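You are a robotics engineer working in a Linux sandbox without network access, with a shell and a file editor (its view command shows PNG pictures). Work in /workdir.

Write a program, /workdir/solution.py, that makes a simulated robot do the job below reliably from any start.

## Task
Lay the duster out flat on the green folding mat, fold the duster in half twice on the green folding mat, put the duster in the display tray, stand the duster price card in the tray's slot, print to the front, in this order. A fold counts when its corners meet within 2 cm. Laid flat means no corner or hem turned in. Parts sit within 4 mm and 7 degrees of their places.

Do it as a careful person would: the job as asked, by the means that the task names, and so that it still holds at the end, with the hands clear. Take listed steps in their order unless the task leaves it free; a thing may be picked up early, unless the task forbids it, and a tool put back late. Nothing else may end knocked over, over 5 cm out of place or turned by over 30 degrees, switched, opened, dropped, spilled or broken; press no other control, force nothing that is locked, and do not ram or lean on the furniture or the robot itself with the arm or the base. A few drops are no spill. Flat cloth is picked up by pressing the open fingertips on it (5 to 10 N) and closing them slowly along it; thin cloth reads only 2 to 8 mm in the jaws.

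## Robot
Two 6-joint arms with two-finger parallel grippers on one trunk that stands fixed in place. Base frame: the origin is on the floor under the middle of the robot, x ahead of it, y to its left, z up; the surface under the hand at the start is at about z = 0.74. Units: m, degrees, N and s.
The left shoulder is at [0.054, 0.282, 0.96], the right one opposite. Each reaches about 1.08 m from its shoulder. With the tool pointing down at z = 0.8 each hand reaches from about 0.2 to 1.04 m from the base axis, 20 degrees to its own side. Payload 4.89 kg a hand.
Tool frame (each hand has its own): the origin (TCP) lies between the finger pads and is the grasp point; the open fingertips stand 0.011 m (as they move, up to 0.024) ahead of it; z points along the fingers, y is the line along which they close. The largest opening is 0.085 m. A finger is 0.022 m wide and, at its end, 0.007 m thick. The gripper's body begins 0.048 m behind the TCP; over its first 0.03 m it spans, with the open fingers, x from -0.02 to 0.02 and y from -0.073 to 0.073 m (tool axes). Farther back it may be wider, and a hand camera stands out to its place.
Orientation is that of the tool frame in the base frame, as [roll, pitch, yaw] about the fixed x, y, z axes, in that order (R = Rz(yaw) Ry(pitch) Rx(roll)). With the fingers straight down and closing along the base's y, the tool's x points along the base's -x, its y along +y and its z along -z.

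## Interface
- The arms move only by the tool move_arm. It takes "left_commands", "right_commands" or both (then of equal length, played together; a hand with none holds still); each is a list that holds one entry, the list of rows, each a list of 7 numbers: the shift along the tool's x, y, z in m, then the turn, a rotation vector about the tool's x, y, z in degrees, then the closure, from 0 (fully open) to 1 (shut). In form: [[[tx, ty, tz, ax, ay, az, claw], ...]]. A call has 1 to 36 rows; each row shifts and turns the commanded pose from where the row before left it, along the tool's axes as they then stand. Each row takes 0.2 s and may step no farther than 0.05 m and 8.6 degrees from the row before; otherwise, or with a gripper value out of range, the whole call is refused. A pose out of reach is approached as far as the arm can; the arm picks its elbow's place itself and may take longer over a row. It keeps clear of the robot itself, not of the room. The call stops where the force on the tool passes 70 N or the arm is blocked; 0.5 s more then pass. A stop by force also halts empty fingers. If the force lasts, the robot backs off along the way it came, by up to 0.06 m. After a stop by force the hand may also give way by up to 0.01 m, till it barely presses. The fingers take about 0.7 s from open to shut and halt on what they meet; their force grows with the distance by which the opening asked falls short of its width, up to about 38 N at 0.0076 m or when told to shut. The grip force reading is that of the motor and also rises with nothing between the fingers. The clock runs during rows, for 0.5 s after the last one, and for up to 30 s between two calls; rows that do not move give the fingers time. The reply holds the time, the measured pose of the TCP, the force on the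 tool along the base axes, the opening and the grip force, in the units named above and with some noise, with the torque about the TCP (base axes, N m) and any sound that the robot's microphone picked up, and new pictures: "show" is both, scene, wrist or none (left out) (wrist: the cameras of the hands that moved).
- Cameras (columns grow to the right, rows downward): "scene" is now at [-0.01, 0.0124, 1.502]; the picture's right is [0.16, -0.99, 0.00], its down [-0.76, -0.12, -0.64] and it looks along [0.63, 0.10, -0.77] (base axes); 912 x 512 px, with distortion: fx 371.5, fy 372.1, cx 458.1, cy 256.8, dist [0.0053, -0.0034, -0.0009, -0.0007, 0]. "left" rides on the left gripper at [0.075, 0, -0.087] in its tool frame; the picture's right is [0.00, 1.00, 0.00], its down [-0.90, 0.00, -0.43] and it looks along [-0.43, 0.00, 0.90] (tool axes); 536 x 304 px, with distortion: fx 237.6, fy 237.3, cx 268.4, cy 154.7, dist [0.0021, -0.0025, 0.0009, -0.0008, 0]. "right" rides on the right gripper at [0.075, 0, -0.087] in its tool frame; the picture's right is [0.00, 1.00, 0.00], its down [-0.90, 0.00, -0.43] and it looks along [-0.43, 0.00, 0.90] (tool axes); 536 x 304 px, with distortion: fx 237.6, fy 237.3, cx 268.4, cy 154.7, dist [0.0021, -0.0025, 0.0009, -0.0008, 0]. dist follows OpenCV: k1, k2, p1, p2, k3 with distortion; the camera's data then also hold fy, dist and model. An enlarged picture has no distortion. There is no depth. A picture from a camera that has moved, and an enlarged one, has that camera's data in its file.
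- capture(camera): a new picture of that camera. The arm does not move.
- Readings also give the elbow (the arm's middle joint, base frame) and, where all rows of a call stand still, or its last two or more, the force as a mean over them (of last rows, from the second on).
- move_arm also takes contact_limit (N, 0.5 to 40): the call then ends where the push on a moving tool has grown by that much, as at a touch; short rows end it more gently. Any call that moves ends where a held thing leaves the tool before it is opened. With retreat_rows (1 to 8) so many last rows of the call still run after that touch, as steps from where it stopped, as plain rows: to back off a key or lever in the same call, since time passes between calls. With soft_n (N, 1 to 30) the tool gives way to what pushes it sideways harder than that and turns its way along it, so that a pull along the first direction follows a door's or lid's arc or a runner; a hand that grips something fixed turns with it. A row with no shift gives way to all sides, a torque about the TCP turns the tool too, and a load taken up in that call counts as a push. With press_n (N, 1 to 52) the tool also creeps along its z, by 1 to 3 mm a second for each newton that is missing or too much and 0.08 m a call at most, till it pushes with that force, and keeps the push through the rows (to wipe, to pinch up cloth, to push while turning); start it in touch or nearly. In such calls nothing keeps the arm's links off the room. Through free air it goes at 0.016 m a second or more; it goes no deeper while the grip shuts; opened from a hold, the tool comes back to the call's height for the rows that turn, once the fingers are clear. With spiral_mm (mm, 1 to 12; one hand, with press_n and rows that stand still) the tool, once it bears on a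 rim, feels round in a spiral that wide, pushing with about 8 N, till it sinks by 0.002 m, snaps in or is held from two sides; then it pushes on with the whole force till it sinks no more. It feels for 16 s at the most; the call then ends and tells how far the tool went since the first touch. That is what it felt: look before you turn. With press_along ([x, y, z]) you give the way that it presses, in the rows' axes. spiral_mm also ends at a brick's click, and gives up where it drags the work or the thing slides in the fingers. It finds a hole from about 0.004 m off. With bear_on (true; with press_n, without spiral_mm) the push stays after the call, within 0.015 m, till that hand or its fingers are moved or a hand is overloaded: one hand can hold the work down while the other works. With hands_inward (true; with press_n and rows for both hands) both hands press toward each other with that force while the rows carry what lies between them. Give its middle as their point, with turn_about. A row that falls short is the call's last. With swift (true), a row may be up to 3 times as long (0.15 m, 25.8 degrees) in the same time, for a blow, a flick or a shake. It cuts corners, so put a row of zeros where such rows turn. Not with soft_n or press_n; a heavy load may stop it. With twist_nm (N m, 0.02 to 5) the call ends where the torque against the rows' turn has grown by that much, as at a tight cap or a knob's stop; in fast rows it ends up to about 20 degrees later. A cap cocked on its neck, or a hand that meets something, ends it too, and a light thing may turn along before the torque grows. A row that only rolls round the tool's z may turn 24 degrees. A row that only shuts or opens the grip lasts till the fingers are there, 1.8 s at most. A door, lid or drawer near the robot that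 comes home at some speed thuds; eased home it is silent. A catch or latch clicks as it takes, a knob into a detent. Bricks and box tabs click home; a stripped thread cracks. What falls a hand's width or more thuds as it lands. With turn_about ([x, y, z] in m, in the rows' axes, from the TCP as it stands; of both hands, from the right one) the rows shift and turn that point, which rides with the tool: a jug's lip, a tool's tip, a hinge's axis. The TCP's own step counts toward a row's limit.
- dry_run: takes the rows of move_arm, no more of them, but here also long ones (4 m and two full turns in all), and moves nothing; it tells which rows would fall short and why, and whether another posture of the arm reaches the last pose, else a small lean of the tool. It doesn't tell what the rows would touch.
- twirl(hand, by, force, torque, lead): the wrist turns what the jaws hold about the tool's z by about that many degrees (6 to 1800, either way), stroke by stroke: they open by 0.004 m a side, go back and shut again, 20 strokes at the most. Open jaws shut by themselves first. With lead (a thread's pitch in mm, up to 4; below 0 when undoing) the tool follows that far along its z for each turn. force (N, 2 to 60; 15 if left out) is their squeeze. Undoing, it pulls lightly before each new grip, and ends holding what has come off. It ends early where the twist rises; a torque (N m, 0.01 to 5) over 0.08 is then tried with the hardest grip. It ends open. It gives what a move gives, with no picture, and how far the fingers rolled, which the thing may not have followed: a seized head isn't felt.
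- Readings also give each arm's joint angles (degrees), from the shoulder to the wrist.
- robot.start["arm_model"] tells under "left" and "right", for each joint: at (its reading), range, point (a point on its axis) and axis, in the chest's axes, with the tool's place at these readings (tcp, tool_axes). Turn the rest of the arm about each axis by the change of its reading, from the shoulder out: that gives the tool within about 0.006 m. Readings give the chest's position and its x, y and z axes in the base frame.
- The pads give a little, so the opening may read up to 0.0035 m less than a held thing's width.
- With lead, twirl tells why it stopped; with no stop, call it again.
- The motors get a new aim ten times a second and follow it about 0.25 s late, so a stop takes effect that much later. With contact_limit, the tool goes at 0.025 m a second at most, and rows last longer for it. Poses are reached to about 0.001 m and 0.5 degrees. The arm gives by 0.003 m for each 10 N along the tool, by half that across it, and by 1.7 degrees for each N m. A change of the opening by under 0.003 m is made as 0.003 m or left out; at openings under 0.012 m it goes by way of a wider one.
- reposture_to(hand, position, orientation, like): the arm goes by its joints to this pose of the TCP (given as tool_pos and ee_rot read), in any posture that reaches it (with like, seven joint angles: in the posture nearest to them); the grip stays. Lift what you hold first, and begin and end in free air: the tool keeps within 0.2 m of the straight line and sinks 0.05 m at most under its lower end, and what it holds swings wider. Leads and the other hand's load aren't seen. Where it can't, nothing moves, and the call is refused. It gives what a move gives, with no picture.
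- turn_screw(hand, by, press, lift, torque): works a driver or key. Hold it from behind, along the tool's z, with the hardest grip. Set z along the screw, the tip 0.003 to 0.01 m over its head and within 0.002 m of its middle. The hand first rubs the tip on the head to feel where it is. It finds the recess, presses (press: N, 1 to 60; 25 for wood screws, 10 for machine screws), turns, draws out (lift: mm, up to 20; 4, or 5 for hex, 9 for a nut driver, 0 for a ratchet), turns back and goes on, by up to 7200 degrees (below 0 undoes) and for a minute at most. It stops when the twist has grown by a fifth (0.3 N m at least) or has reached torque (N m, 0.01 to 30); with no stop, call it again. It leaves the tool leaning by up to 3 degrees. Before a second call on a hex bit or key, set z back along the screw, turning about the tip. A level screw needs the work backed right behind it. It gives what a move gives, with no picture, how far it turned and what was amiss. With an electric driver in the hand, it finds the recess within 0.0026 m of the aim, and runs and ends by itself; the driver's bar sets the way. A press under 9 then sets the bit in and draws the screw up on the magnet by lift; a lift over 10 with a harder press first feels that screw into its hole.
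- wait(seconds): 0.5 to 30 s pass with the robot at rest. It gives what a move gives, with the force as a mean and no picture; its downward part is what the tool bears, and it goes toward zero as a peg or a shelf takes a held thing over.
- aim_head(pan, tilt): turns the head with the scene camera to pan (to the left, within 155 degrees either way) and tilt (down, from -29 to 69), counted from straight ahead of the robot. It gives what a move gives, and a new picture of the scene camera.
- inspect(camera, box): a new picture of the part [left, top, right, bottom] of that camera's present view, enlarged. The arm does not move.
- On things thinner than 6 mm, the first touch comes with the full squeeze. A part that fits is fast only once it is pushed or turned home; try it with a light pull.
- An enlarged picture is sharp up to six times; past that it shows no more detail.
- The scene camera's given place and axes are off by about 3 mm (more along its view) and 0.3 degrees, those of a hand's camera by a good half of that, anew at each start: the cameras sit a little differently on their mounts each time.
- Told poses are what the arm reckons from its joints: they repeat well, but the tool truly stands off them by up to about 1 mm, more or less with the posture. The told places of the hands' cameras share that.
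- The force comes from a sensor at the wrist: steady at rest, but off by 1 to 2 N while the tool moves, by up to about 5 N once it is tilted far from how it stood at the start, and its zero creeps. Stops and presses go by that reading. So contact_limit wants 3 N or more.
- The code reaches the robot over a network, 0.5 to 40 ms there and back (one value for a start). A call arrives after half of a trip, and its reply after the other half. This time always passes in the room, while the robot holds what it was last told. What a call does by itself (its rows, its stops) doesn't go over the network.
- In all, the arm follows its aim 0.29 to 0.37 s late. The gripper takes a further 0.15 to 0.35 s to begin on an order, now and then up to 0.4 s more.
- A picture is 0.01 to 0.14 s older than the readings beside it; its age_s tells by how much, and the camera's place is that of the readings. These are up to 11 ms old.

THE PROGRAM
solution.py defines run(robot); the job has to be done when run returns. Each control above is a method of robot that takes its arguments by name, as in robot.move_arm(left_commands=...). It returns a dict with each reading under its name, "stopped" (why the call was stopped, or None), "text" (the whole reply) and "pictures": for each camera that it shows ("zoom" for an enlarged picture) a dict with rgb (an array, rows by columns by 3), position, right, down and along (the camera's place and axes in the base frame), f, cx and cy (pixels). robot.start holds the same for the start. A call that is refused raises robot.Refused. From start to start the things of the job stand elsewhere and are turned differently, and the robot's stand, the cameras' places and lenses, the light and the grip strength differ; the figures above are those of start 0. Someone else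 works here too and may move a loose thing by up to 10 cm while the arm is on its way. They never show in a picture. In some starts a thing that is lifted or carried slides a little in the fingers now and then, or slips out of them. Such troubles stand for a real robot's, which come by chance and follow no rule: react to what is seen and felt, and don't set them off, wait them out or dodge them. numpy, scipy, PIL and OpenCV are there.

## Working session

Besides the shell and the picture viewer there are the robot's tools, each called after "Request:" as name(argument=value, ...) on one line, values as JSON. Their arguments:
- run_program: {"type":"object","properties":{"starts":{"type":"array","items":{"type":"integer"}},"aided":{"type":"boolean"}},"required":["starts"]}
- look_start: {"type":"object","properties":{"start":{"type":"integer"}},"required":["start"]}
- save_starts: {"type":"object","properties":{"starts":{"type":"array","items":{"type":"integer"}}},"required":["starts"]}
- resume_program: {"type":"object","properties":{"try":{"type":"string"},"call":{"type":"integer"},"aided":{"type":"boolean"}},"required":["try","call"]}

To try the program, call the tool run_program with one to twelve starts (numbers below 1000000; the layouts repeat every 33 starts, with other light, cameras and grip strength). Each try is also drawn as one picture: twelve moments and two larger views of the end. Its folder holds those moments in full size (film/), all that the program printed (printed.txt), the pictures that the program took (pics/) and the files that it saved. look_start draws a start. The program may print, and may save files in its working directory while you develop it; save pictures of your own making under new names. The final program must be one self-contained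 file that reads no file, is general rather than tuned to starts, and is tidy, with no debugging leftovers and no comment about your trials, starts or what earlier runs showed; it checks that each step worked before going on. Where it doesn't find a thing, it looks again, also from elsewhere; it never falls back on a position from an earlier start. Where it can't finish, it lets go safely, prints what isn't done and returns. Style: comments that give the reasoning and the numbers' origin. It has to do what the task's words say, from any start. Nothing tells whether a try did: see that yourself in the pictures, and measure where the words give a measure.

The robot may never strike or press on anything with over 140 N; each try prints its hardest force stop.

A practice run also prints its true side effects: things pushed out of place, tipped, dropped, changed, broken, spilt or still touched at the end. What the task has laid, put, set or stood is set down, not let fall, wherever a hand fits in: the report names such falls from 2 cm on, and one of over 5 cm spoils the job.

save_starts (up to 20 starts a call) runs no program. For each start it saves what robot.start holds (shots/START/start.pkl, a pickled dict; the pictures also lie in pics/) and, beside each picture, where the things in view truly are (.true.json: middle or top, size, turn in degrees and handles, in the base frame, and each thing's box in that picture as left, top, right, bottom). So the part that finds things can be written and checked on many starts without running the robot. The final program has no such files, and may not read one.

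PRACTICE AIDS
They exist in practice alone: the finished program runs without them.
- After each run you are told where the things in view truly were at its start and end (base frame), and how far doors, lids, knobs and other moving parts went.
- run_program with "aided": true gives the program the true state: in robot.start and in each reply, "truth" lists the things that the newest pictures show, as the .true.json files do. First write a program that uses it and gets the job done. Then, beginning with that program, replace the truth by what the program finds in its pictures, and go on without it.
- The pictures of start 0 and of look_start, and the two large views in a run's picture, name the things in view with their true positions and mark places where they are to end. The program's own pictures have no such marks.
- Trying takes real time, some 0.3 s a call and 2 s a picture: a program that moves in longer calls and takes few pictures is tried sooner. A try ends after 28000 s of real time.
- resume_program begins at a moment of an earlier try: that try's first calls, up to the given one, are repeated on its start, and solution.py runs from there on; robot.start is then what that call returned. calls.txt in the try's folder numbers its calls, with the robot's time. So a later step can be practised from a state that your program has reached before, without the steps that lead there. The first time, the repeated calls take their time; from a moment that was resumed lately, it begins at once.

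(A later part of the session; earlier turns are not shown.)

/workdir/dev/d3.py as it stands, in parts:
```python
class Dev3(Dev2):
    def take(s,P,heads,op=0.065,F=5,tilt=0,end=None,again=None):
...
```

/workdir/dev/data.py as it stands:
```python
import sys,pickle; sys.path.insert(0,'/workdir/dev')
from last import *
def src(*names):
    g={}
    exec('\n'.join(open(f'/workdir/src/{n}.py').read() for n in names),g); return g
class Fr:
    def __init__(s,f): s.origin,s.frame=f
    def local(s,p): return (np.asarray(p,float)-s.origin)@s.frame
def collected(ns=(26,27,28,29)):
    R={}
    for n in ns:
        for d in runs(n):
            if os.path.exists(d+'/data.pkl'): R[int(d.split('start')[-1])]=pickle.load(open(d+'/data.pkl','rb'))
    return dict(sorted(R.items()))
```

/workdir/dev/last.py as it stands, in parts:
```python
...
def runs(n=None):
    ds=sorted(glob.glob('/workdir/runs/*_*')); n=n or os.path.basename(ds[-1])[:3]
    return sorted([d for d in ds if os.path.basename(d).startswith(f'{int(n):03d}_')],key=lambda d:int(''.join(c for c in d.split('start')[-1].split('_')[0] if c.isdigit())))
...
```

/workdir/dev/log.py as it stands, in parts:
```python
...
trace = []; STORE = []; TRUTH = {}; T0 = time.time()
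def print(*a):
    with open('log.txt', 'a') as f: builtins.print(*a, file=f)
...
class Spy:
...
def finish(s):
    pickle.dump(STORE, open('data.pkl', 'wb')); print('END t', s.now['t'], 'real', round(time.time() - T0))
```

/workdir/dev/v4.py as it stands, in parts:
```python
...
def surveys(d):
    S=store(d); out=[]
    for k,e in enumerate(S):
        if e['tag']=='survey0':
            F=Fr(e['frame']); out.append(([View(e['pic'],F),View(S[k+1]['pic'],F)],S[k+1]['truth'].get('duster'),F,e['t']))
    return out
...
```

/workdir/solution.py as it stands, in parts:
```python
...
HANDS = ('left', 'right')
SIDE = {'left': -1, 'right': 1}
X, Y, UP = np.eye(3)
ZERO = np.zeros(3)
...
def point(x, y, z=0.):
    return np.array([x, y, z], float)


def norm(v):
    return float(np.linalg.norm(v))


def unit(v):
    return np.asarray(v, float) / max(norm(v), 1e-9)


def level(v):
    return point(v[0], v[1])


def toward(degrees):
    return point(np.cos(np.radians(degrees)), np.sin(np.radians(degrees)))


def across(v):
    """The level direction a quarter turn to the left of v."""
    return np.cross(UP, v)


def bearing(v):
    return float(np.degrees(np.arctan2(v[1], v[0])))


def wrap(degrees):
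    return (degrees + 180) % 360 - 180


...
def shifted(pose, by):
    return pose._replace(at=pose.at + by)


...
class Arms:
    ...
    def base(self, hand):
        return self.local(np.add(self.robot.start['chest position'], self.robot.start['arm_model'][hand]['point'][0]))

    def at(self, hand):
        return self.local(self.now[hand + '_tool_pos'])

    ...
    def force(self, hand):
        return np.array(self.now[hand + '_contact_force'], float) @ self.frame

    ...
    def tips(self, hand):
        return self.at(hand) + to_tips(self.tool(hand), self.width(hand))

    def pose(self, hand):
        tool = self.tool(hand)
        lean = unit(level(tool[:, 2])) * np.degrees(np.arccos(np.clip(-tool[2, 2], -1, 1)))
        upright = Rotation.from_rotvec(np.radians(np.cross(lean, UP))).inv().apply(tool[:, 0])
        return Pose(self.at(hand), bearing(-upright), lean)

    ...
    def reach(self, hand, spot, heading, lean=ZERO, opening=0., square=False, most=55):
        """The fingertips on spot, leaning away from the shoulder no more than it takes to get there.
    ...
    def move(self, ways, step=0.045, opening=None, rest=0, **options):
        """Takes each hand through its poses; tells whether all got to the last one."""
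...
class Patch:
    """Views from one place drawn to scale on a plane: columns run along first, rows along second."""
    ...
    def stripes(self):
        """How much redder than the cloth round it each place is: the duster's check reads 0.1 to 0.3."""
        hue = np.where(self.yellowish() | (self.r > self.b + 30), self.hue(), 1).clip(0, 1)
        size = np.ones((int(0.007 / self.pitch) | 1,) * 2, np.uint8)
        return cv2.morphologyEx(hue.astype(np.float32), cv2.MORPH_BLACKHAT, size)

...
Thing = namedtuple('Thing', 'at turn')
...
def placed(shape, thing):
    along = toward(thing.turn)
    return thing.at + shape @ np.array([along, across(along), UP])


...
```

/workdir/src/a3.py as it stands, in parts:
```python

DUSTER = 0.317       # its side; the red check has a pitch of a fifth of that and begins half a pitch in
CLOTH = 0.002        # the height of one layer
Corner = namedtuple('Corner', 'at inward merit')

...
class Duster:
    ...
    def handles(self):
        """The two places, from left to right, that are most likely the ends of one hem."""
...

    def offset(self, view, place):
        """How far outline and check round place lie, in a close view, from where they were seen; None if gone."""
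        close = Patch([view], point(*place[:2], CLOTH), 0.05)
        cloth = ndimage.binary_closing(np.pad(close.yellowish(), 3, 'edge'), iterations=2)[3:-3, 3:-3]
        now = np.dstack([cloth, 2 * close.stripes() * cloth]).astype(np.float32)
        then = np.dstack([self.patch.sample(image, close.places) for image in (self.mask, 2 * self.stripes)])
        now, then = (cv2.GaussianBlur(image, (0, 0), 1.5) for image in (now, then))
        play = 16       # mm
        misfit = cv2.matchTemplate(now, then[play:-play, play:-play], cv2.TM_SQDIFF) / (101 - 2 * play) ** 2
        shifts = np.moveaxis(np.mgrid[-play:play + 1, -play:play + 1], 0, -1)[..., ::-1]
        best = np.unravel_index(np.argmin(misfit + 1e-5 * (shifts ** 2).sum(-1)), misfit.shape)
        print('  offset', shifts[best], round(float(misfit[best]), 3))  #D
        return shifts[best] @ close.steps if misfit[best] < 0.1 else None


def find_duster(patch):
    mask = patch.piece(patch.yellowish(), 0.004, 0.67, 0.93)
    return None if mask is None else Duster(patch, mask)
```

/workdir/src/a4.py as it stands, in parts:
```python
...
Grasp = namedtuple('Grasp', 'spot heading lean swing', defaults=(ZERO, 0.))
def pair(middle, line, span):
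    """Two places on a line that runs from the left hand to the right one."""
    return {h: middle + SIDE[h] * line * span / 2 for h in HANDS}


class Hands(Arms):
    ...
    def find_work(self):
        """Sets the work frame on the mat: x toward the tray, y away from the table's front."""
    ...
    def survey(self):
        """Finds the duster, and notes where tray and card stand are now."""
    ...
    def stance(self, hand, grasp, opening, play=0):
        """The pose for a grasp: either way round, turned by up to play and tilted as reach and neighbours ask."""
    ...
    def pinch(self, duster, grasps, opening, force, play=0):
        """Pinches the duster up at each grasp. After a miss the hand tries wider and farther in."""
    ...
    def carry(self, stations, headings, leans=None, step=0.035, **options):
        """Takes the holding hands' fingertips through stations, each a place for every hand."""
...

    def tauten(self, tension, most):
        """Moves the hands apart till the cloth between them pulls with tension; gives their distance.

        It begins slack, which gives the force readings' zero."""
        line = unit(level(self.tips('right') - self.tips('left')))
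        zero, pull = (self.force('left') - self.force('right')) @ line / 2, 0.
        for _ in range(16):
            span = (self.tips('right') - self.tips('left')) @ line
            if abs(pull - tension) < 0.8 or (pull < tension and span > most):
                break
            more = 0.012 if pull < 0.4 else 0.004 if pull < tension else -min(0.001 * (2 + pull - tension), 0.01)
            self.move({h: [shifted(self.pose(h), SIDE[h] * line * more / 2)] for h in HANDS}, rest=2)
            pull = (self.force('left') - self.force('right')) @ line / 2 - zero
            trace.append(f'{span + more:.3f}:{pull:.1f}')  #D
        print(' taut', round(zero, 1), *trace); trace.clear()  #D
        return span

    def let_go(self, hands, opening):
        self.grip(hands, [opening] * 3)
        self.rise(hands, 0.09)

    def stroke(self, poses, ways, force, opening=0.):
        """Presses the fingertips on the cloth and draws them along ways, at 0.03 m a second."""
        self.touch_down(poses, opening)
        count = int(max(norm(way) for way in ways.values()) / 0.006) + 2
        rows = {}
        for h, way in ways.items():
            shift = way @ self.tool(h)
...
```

```bash
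cd /workdir/dev; python3 v4.py 031 0,1,2,3 8 all 0.002; cd ..; for s in 4 9 21 23 30 32 11 5; do echo == $s; grep -v "offset\|stance" runs/031_start$s/log.txt | cut -c1-150 | grep -v SURVEY| head -14; done
```

```text
== 4
mat (array([-0.006,  0.003,  0.   ]), 0.0)
LAY [-0.079  0.065  0.002] 0.29 [0.149 0.039 0.002] 0.73
 squeeze [0.0035, 0.0027]
 taut -0.4 0.205:0.4 0.210:0.6 0.213:0.7 0.217:0.6 0.221:0.5 0.226:0.6 0.229:0.8 0.233:1.2 0.237:0.6 0.242:1.0 0.246:0.7 0.250:0.7 0.253:0.8 0.257:0.5
  MOVE stopped in row 4 (right hand): the held thing left the tool; the commanded pose is now the
FAIL  ahead * 30 for h in HANDS}, step=0.03)
    ~~~~~~~~~~^^^^^^^^^^^^^^^^^^^^^^^^^^^^^^^^^^^^^^^^^^^^^^^^^^^^^^^^^^^^^^^^^^^^^^^^^^^^^^^^^^^^^^^^^^^
  File "solution.py", line 667, in carry
    raise Setback('the duster slipped from the fingers')
<run_path>.Setback: the duster slipped from the fingers

END t 47.8 real 200
== 9
mat (array([ 0.003, -0.   ,  0.   ]), 0.0)
LAY [-0.042  0.098  0.002] 0.38 [0.175 0.184 0.002] 0.49
 squeeze [0.0016, 0.0023]
 taut 0.1 0.225:0.0 0.237:0.2 0.249:-0.6 0.261:-0.2 0.273:0.4 0.284:-0.1 0.297:0.6 0.300:1.2 0.303:2.4
LAY [-0.207 -0.075  0.002] 0.77 [ 0.097 -0.153  0.002] 0.53
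 squeeze [0.0023, 0.0013]
 taut 0.3 0.281:-0.2 0.293:2.6
LAY [-0.173 -0.131  0.002] 0.92 [ 0.142 -0.154  0.002] 0.9
 squeeze [0.0016, 0.0023]
 taut 0.3 0.284:0.7 0.287:1.4 0.290:2.5
END t 132.8 real 498
== 21
mat (array([ 0.003, -0.005,  0.   ]), 0.0)
LAY [-0.031  0.138  0.002] 0.21 [0.224 0.079 0.002] 0.96
 squeeze [0.0042, 0.0027]
 taut 0.7 0.238:-0.0 0.249:1.1 0.252:1.1 0.256:1.7
LAY [-0.191 -0.088  0.002] 0.47 [ 0.074 -0.147  0.002] 0.6
 squeeze [0.0042, 0.0023]
 taut 1.9 0.249:2.0
LAY [-0.108 -0.138  0.002] 0.53 [ 0.165 -0.111  0.002] 0.96
 squeeze [0.003, 0.0023]
 taut 0.9 0.249:1.7 0.252:3.4 0.249:2.0
END t 125.5 real 466
== 23
mat (array([-0., -0.,  0.]), 0.0)
LAY [-0.125  0.081  0.002] 0.46 [0.115 0.027 0.002] 0.93
 squeeze [0.0108, 0.0024]
 taut 0.2 0.221:0.1 0.233:0.4 0.245:0.6 0.250:0.5 0.252:0.4 0.257:0.3 0.269:0.7 0.272:1.3 0.277:2.3
LAY [-0.199 -0.074  0.002] 0.93 [ 0.105 -0.147  0.002] 0.97
 squeeze [0.0029, 0.0016]
 taut 0.1 0.282:0.6 0.286:0.4 0.298:3.8 0.292:2.4
LAY [-0.169 -0.144  0.002] 0.85 [ 0.142 -0.15   0.002] 0.89
 squeeze [0.0016, 0.0024]
 taut 0.1 0.282:0.1 0.295:1.3 0.299:1.6 0.301:3.0
END t 164.8 real 588
== 30
mat (array([ 0.006, -0.002,  0.   ]), 0.0)
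LAY [-0.065  0.055  0.002] 0.38 [0.157 0.134 0.002] 0.35
 squeeze [0.0021, 0.0028]
 taut -0.1 0.201:0.4 0.206:0.5 0.208:0.2 0.221:0.4 0.234:0.7 0.238:0.2 0.249:2.7
LAY [-0.167 -0.113  0.002] 0.92 [ 0.143 -0.141  0.002] 0.97
 squeeze [0.0023, 0.0016]
 taut 0.2 0.280:2.4
LAY [-0.154 -0.12   0.002] 0.9 [ 0.156 -0.123  0.002] 0.88
 squeeze [0.0021, 0.0023]
 taut -0.2 0.280:0.6 0.285:0.7 0.288:1.6 0.292:2.3
END t 133.9 real 483
== 32
mat (array([ 0.003, -0.005,  0.   ]), 0.0)
LAY [-0.125  0.139  0.002] 0.12 [0.137 0.144 0.002] 0.32
 squeeze [0.002, 0.0023]
 taut -0.2 0.232:1.4 0.235:2.6
LAY [-0.138 -0.159  0.002] 0.91 [ 0.154 -0.13   0.002] 0.85
 squeeze [0.002, 0.0023]
 taut 2.1 0.275:2.6
LAY [-0.149 -0.15   0.002] 0.71 [ 0.162 -0.141  0.002] 0.91
 squeeze [0.0016, 0.0023]
 taut 0.2 0.282:1.9
END t 110.0 real 401
== 11
mat (array([0.007, 0.006, 0.   ]), 0.0)
LAY [-0.151  0.104  0.002] 0.11 [0.113 0.079 0.002] 0.87
 squeeze [0.0028, 0.0024]
 taut 0.2 0.243:0.4 0.255:1.0 0.258:1.9
LAY [-0.16  -0.114  0.002] 0.48 [ 0.108 -0.15   0.002] 0.96
 squeeze [0.0028, 0.0016]
 taut 0.7 0.255:5.9 0.246:3.1
LAY [-0.152 -0.126  0.002] 0.87 [ 0.126 -0.148  0.002] 0.91
 squeeze [0.002, 0.002]
 taut -0.0 0.265:0.6 0.269:0.9 0.273:2.1
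END t 174.4 real 634
== 5
mat (array([0.002, 0.005, 0.   ]), 0.5208548307418823)
LAY [-0.168  0.123  0.002] 0.28 [0.094 0.118 0.002] 0.76
 squeeze [0.0024, 0.0024]
 taut 0.2 0.241:0.2 0.253:0.3 0.264:5.0 0.257:1.9
LAY [-0.17  -0.11   0.002] 0.47 [ 0.114 -0.151  0.002] 0.5
 squeeze [0.002, 0.002]
 taut 1.4 0.271:7.2 0.261:2.7
LAY [-0.118 -0.128  0.002] 0.17 [ 0.177 -0.109  0.002] 0.93
 squeeze [0.002, 0.0016]
 taut 4.6 0.278:6.5 0.269:2.3
  MISS 0.006 ['left', 'right']
END t 128.9 real 465
```

View /workdir/view/v.png

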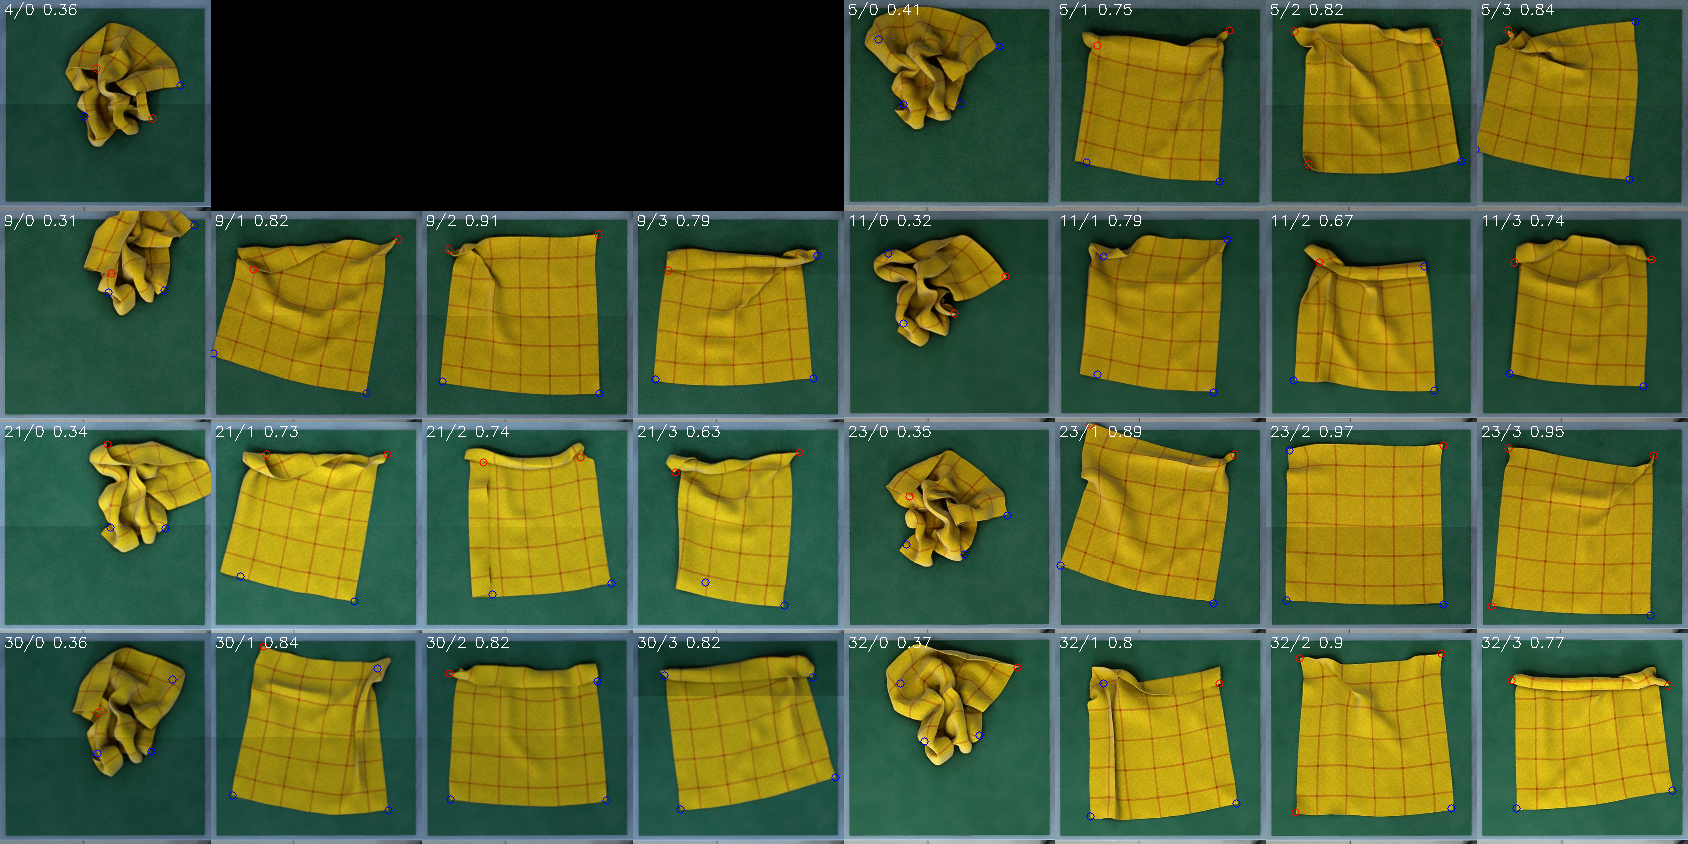

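```bash
cd /workdir/dev; python3 v4.py 030 1,2,3 6 all 0.0015
```

```text
(no output)
```

View /workdir/view/v.png

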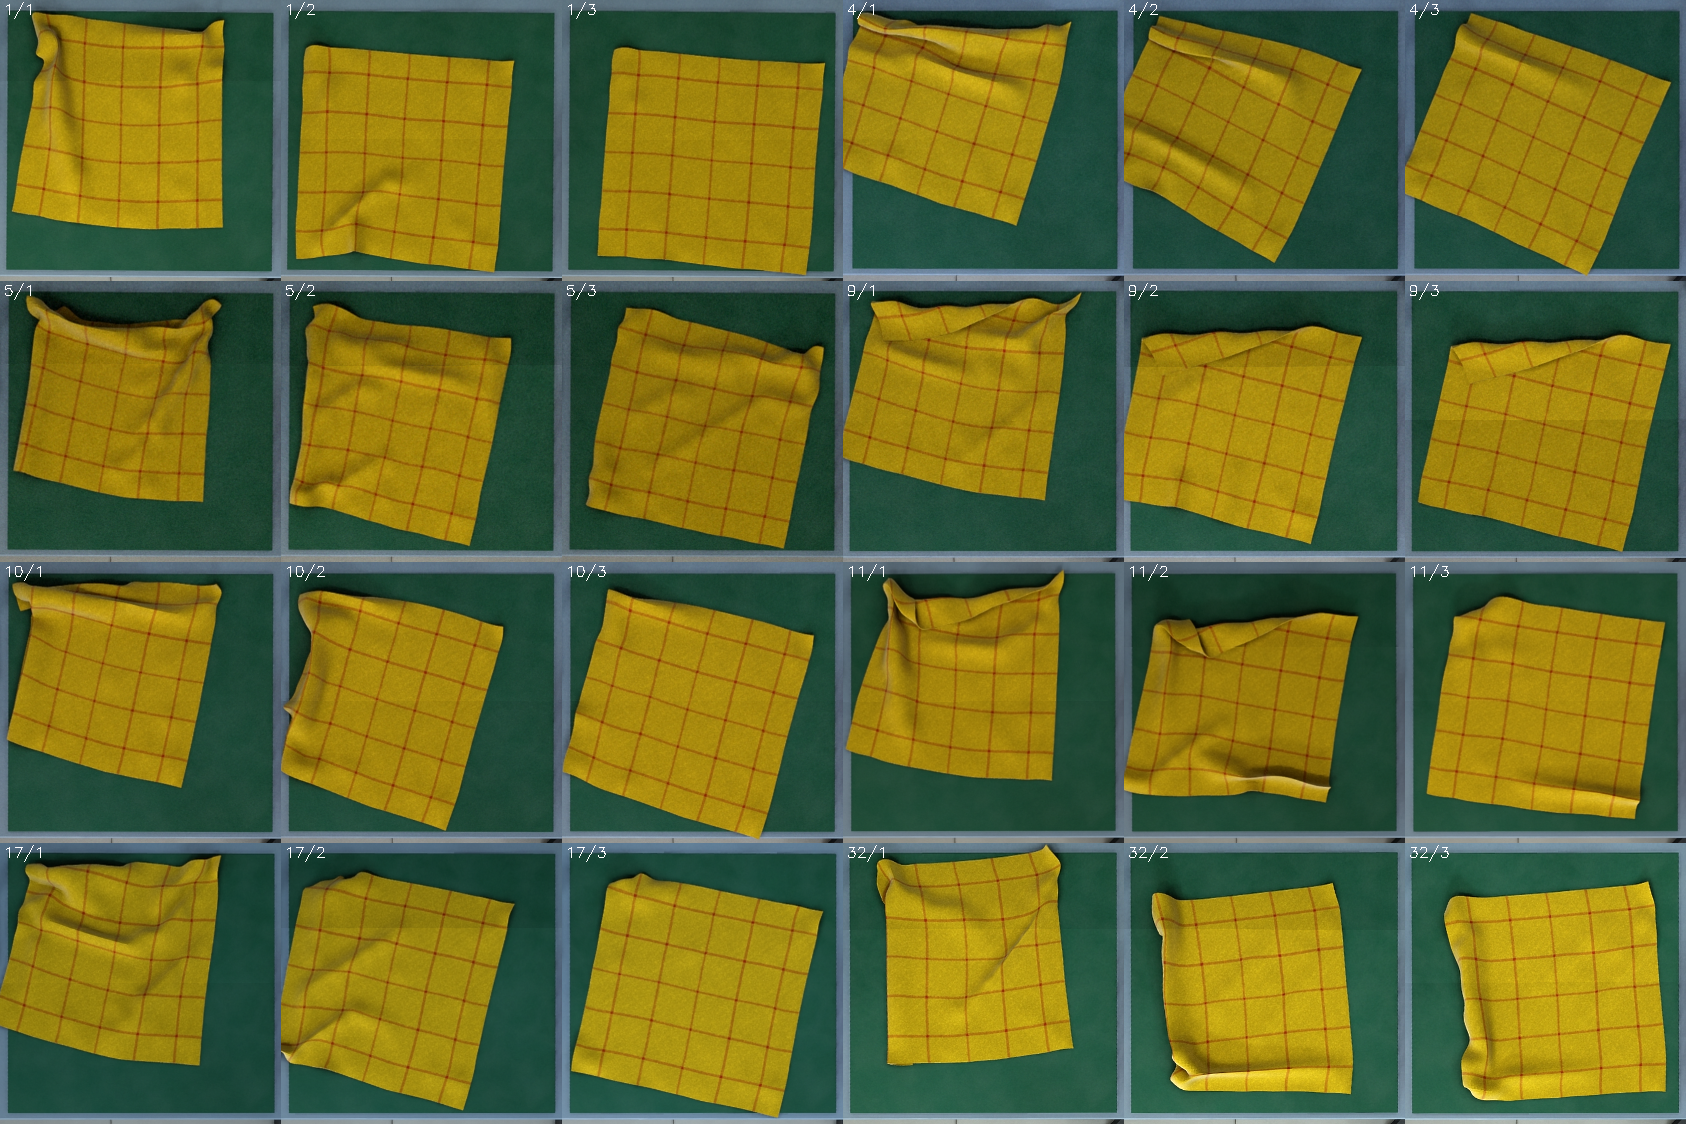

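```bash
cd /workdir; python3 - <<'E'
import re
p='src/a3.py'; s=open(p).read()
s=s.replace('''    def offset(self, view, place):''','''    def square(self):
        """Where the duster would lie if it were flat, going by the turn and the phase of its check."""
        weights = (self.stripes[self.mask] - 0.04).clip(0)
        cells, weights = self.cells[weights > 0], weights[weights > 0]

        def wave(turn):
            return weights @ np.exp(2j * np.pi * (cells @ toward(turn)) / CHECK)
        turn = max(np.arange(-45., 45), key=lambda turn: abs(wave(turn)) + abs(wave(turn + 90)))
        middle = ZERO
        for along in (turn, turn + 90):
            seen = self.rim @ toward(along)
            line = np.angle(wave(along)) * CHECK / (2 * np.pi)
            middle = middle + toward(along) * (line + CHECK * round(((seen.min() + seen.max()) / 2 - line) / CHECK))
        return Thing(middle, turn)

    def ends(self, turn):
        """The outline's farthest places along the diagonals, in the order of CORNERS, and how far each side bows."""
        picks = [np.argmax(self.rim @ toward(turn + bearing(corner))) for corner in CORNERS]
        ends, bows = self.rim[picks], []
        for a, b in zip(picks, np.roll(picks, -1)):
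            arcs = [np.arange(p, p + (q - p) % len(self.rim) + 1) for p, q in ((a, b), (b, a))]
            side = self.rim.take(min(arcs, key=len), axis=0, mode='wrap')
            bows.append(np.abs((side - self.rim[a]) @ across(unit(self.rim[b] - self.rim[a]))).max())
        return ends, np.array(bows)

    def offset(self, view, place):''')
s=s.replace('''DUSTER = 0.317       # its side; the red check has a pitch of a fifth of that and begins half a pitch in
''','''DUSTER = 0.317       # its side
CHECK = DUSTER / 5   # the pitch of its red lines, which begin half a pitch from the hems
''')
s=s.replace('''Corner = namedtuple(''','''# Corners and hems are counted round from the front left; hem k runs from corner k to the next.
CORNERS = np.array([(-1, -1, 0), (1, -1, 0), (1, 1, 0), (-1, 1, 0)]) * DUSTER / 2
FRONT, RIGHT, BACK, LEFT = range(4)
Corner = namedtuple(''')
open(p,'w').write(s)

p='src/a4.py'; s=open(p).read()
a=s.index('    def tauten('); b=s.index('    def let_go(')
s=s[:a]+'''    def tauten(self, tension, most):
        """Moves the hands apart till the cloth between them pulls with tension; gives their distance."""
        line = unit(level(self.tips('right') - self.tips('left')))

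        def pull(more):
            self.move({h: [shifted(self.pose(h), SIDE[h] * line * more / 2)] for h in HANDS}, rest=2)
            trace.append(f"{(self.tips('right') - self.tips('left')) @ line:.3f}:{(self.force('left') - self.force('right')) @ line / 2:.1f}")  #D
            return (self.force('left') - self.force('right')) @ line / 2
        # The readings' zero creeps, so it is taken anew where giving slack no longer lowers them.
        zero = (self.force('left') - self.force('right')) @ line / 2
        for _ in range(4):
            if zero < 0.8:
                break
            before, zero = zero, pull(-0.008)
            if before - zero < 0.5:
                break
        felt = 0.
        for _ in range(16):
            span = (self.tips('right') - self.tips('left')) @ line
            if abs(felt - tension) < 0.8 or (felt < tension and span > most):
                break
            more = 0.01 if felt < 0.4 else 0.004 if felt < tension else -min(0.001 * (1 + felt - tension), 0.01)
            felt = pull(more) - zero
        print(' taut', round(zero, 1), *trace); trace.clear()  #D
        return span

'''+s[b:]
open(p,'w').write(s)
E
cat > src/a5.py <<'E'


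# ---------------------------------------------------------------- laying the duster out

class Layer(Hands):
    def take_corners(self, duster, corners, trailing):
        """Pinches two corners and lifts them; gives the hands' distance, and their headings for the cloth to trail that way."""
        grasps = {}
        for h, corner in zip(HANDS, corners):
            inward = duster.inward(corner)
            swing = wrap(bearing(trailing - SIDE[h] * X) - bearing(inward))
            grasps[h] = Grasp(corner + 0.016 * inward, bearing(inward), ZERO, swing)
        self.pinch(duster, grasps, 0.065, 5, play=30)
        now = {h: self.pose(h).heading for h in HANDS}
        self.carry([{h: self.tips(h) + 0.06 * UP for h in HANDS}], now)
        headings = {h: g.heading + g.swing + 180 * round(wrap(now[h] - g.heading) / 180) for h, g in grasps.items()}
        return min(norm(self.tips('right') - self.tips('left')) - 0.005, 0.275), headings

    def draw_up(self, duster, corners):
        """Hangs the duster by two corners in front of the table and draws it up over the edge onto the mat."""
        span, headings = self.take_corners(duster, corners, -Y)
        self.carry([pair(point(0, y, z), X, span) for y, z in ((-0.05, 0.33), (-0.28, 0.35))], headings, step=0.04, rest=2)
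        span = self.tauten(2.5, 0.32)
        self.carry([pair(point(0, y, z), X, span) for y, z in ((-0.28, 0.06), (-0.15, 0.03))], headings, step=0.04)
        self.carry([pair(point(0, y, z), X, span) for y, z in ((0.105, 0.025), (0.135, 0.002))], headings,
                   {h: 30 * Y for h in HANDS}, step=0.03)
        self.let_go(HANDS, 0.05)

    def draw_off(self, duster, corners):
        """Hangs the duster by its front corners over the mat and trails it down till they overhang the table."""
        span, headings = self.take_corners(duster, corners, Y)
        self.carry([pair(point(0, y, z), X, span) for y, z in ((-0.02, 0.24), (0.11, 0.35))], headings, step=0.04, rest=2)
        span = self.tauten(2.5, 0.32)
        self.carry([pair(point(0, y, z), X, span) for y, z in ((0.02, 0.25), (-0.08, 0.13), (-0.17, 0.03), (-0.255, 0.005))],
                   headings, step=0.03)
        self.let_go(HANDS, 0.05)

    def finger(self, hand, spot, way):
        """The pose of the shut fingers on spot in which they can go the whole way."""
        far = max(spot, spot + way, key=lambda place: norm(level(place - self.base(hand))))
        return shifted(self.stance(hand, Grasp(far, self.pose(hand).heading), 0, 45), spot - far)

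    def drag(self, spots, ways, force=4):
        poses = {h: self.finger(h, point(*spots[h][:2], 0.003), ways[h]) for h in spots}
        self.move({h: [self.reach(h, point(*spots[h][:2], 0.07), *p[1:])] for h, p in poses.items()}, opening=0)
        self.stroke(poses, ways, force)

    def pull_by(self, hem, ends, square, target):
        """Slides the duster from square to target with a finger near each end of its leading hem."""
        leading = sorted((ends[hem], ends[(hem + 1) % 4]), key=lambda end: end @ (X + Y))
        line = unit(leading[1] - leading[0])
        inward = across(line) * np.sign((square.at - leading[0]) @ across(line))
        spots = {h: level(end) + 0.025 * (inward - SIDE[h] * line) for h, end in zip(HANDS, leading)}
        moved = Thing(target.at, target.turn - square.turn)
        self.drag(spots, {h: placed(spot - square.at, moved) - spot for h, spot in spots.items()})
E
cat > dev/c4.py <<'E'
def rate(d):
    sq = d.square(); ends, bows = d.ends(sq.turn); sides = np.linalg.norm(np.roll(ends, -1, 0) - ends, axis=1)
    miss = np.linalg.norm(placed(CORNERS, sq) - level_all(ends), axis=1)
    print(' rate', (sq.at[:2] * 1000).round(), sq.turn, 'sides', (sides * 1000).round(), 'diag', [round(1000 * norm(ends[k] - ends[k + 2])) for k in (0, 1)], 'bows', (bows * 1000).round(), 'miss', (miss * 1000).round())
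    return sq, ends, sides
def level_all(a): return a * [1, 1, 0]
def go(s, d):
    s.draw_up(d, [c.at for c in d.handles()]); d = s.survey(); sq, ends, sides = rate(d)
    if sides[FRONT] < 0.305:
        s.pull_by(RIGHT, ends, sq, Thing(point(0.045, sq.at[1]), sq.turn * 0.3)); d = s.survey(); sq, ends, sides = rate(d)
    s.draw_off(d, ends[:2]); d = s.survey(); sq, ends, sides = rate(d)
    line = unit(ends[2] - ends[3]); sq = Thing(level(ends[2] + ends[3]) / 2 - across(line) * DUSTER / 2, bearing(line))
    s.pull_by(BACK, ends, sq, Thing(ZERO, 0)); d = s.survey(); rate(d)
def run(robot):
    s = Layer(Spy(robot))
    try:
        s.find_work(); d = s.survey(); go(s, d)
    except Exception as e:
        print('FAIL', traceback.format_exc()[-300:])
    finish(s)
E
cat > build.sh <<'E'
cd /workdir; cat src/a*.py "$@" > solution.py; python3 -m py_compile solution.py
E
sh build.sh dev/log.py dev/c4.py; cat dev/v2.py | head -20; cd dev; cat > t3.py <<'E'
from v4 import *
for n in ('030','031'):
  for r in runs(n):
    for k,(v,t,F,tt) in enumerate(surveys(r)):
        if k==0: continue
        d=find_duster(Patch(v,point(0,0.03,CLOTH),0.32)); t0=time.time()
        sq=d.square(); ends,bows=d.ends(sq.turn); sides=np.linalg.norm(np.roll(ends,-1,0)-ends,axis=1)
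        if k==3 or r.endswith('23'): print(r[-11:],k,round(d.area/DUSTER**2,3),(sq.at[:2]*1000).round(),sq.turn,(sides*1000).round(),[round(1000*norm(ends[k]-ends[k+2])) for k in (0,1)],(bows*1000).round(),(np.linalg.norm(placed(CORNERS,sq)-ends,axis=1)*1000).round())
E
sed -i '1a import time' t3.py; python3 t3.py
```

```text
from data import *
globals().update(src('a1','a2','a3'))
def draw(d,v,t=None,F=None,half=(0.165,0.13),c=None,pitch=0.001):
    c=d.middle if c is None else c
    P=Patch(v,point(c[0],c[1],0.002),half,pitch,X,-Y); im=np.ascontiguousarray(np.clip(P.rgb[...,::-1]*1.3,0,255).astype(np.uint8))
    px=lambda q:tuple(int(round(x)) for x in (q-P.corner)@np.linalg.pinv(P.steps))
    for q in d.rim[::2]: cv2.circle(im,px(q),0,(255,255,255),1)
    for k in d.corners(): cv2.putText(im,'%d'%(k.merit*100),px(k.at),0,0.4,(255,255,255),1); cv2.circle(im,px(k.at),2,(255,255,0),-1)
    a,b=d.handles(); cv2.line(im,px(a.at),px(b.at),(255,0,255),1)
    if t:
        for k,p in enumerate(F.local(t['own_corners'])): cv2.circle(im,px(v[0].moved(p,0.002*UP,UP)),5,(255,0,0) if p[2]<0.006 else (0,0,255),1)
    return im
if __name__=='__main__':
    ims=[];nm=[]
    for s,D in collected().items():
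        F=Fr(D['frame']); v=[View(D['surveyzoom']['pic'],F)]; t=D['survey']['truth'].get('duster') or D['surveyzoom']['truth']['duster']
        d=find_duster(Patch(v,point(0,0.03,0.002),0.28)); ims.append(draw(d,v,t,F)); nm.append(str(s))
    mont(ims[:16],4,'/workdir/view/v.png',nm[:16]); mont(ims[16:],4,'/workdir/view/v2.png',nm[16:])Traceback (most recent call last):
  File "/workdir/dev/t3.py", line 8, in <module>
    sq=d.square(); ends,bows=d.ends(sq.turn); sides=np.linalg.norm(np.roll(ends,-1,0)-ends,axis=1)
  File "<string>", line 445, in square
NameError: name 'Thing' is not defined
```

```bash
cd /workdir/dev; sed -i "s/src('a1','a2','a3')/src('a1','a2','a2b','a3')/" v2.py; python3 t3.py
```

```text
/030_start1 3 0.99 [ 14. -29.] -5.0 [312. 318. 314. 308.] [444, 441] [2. 4. 4. 3.] [3. 5. 4. 7.]
/030_start4 3 0.957 [-18.   5.] -23.0 [309. 314. 315. 285.] [438, 427] [3. 4. 4. 9.] [ 7.  5.  5. 25.]
/030_start5 3 0.932 [ 4. -5.] -12.0 [302. 304. 300. 301.] [425, 428] [ 4.  6. 15.  8.] [11.  6. 13. 14.]
/030_start9 3 0.905 [-2. -2.] -13.0 [314. 317. 326. 237.] [444, 398] [ 2.  3. 15.  3.] [ 3.  3.  3. 79.]
030_start10 3 0.957 [-23.  -9.] -16.0 [308. 314. 314. 280.] [425, 435] [7. 4. 6. 4.] [18.  3.  8. 21.]
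030_start11 3 0.947 [ 1. -9.] -9.0 [312. 296. 313. 268.] [437, 403] [ 6.  4. 32.  4.] [ 7. 18.  6. 44.]
030_start17 3 0.989 [ -7. -11.] -12.0 [314. 315. 321. 285.] [444, 429] [ 2.  3. 22.  3.] [ 3.  4.  4. 30.]
030_start32 3 0.926 [ 16. -16.] 4.0 [286. 314. 297. 298.] [413, 431] [ 8.  8.  4. 15.] [29.  7. 10. 12.]
/031_start5 3 0.825 [-34.  33.] -12.0 [311. 315. 252. 245.] [406, 381] [ 9. 13. 16. 15.] [ 7.  7. 53. 74.]
/031_start9 3 0.776 [-3. 28.] -1.0 [315. 254. 296. 258.] [413, 383] [13. 28. 15.  5.] [ 4. 12. 53. 62.]
031_start11 3 0.736 [-21.  30.] -5.0 [267. 254. 269. 252.] [362, 375] [ 9. 11. 34.  7.] [49.  3. 61. 72.]
031_start21 3 0.633 [-49.  20.] -8.0 [215. 308. 255. 266.] [364, 375] [ 7. 13. 19. 21.] [104.   3.  13.  73.]
031_start23 1 0.87 [-20.  32.] -10.0 [313. 297. 294. 287.] [411, 431] [15. 14. 18. 20.] [23.  6. 21. 11.]
031_start23 2 0.978 [-14.   5.] -1.0 [311. 316. 308. 300.] [439, 434] [ 7.  4. 10.  3.] [ 9.  6.  8. 12.]
031_start23 3 0.943 [ -9. -11.] -5.0 [315. 316. 291. 315.] [440, 435] [ 8.  2. 25.  4.] [ 2. 10. 23.  5.]
031_start30 3 0.814 [17. 41.] 10.0 [315. 246. 288. 280.] [392, 407] [12. 12.  8.  7.] [ 4. 13. 64. 37.]
031_start32 3 0.763 [14. 35.] 6.0 [314. 248. 283. 265.] [395, 392] [ 9. 22. 16.  5.] [ 5.  7. 69. 57.]
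```

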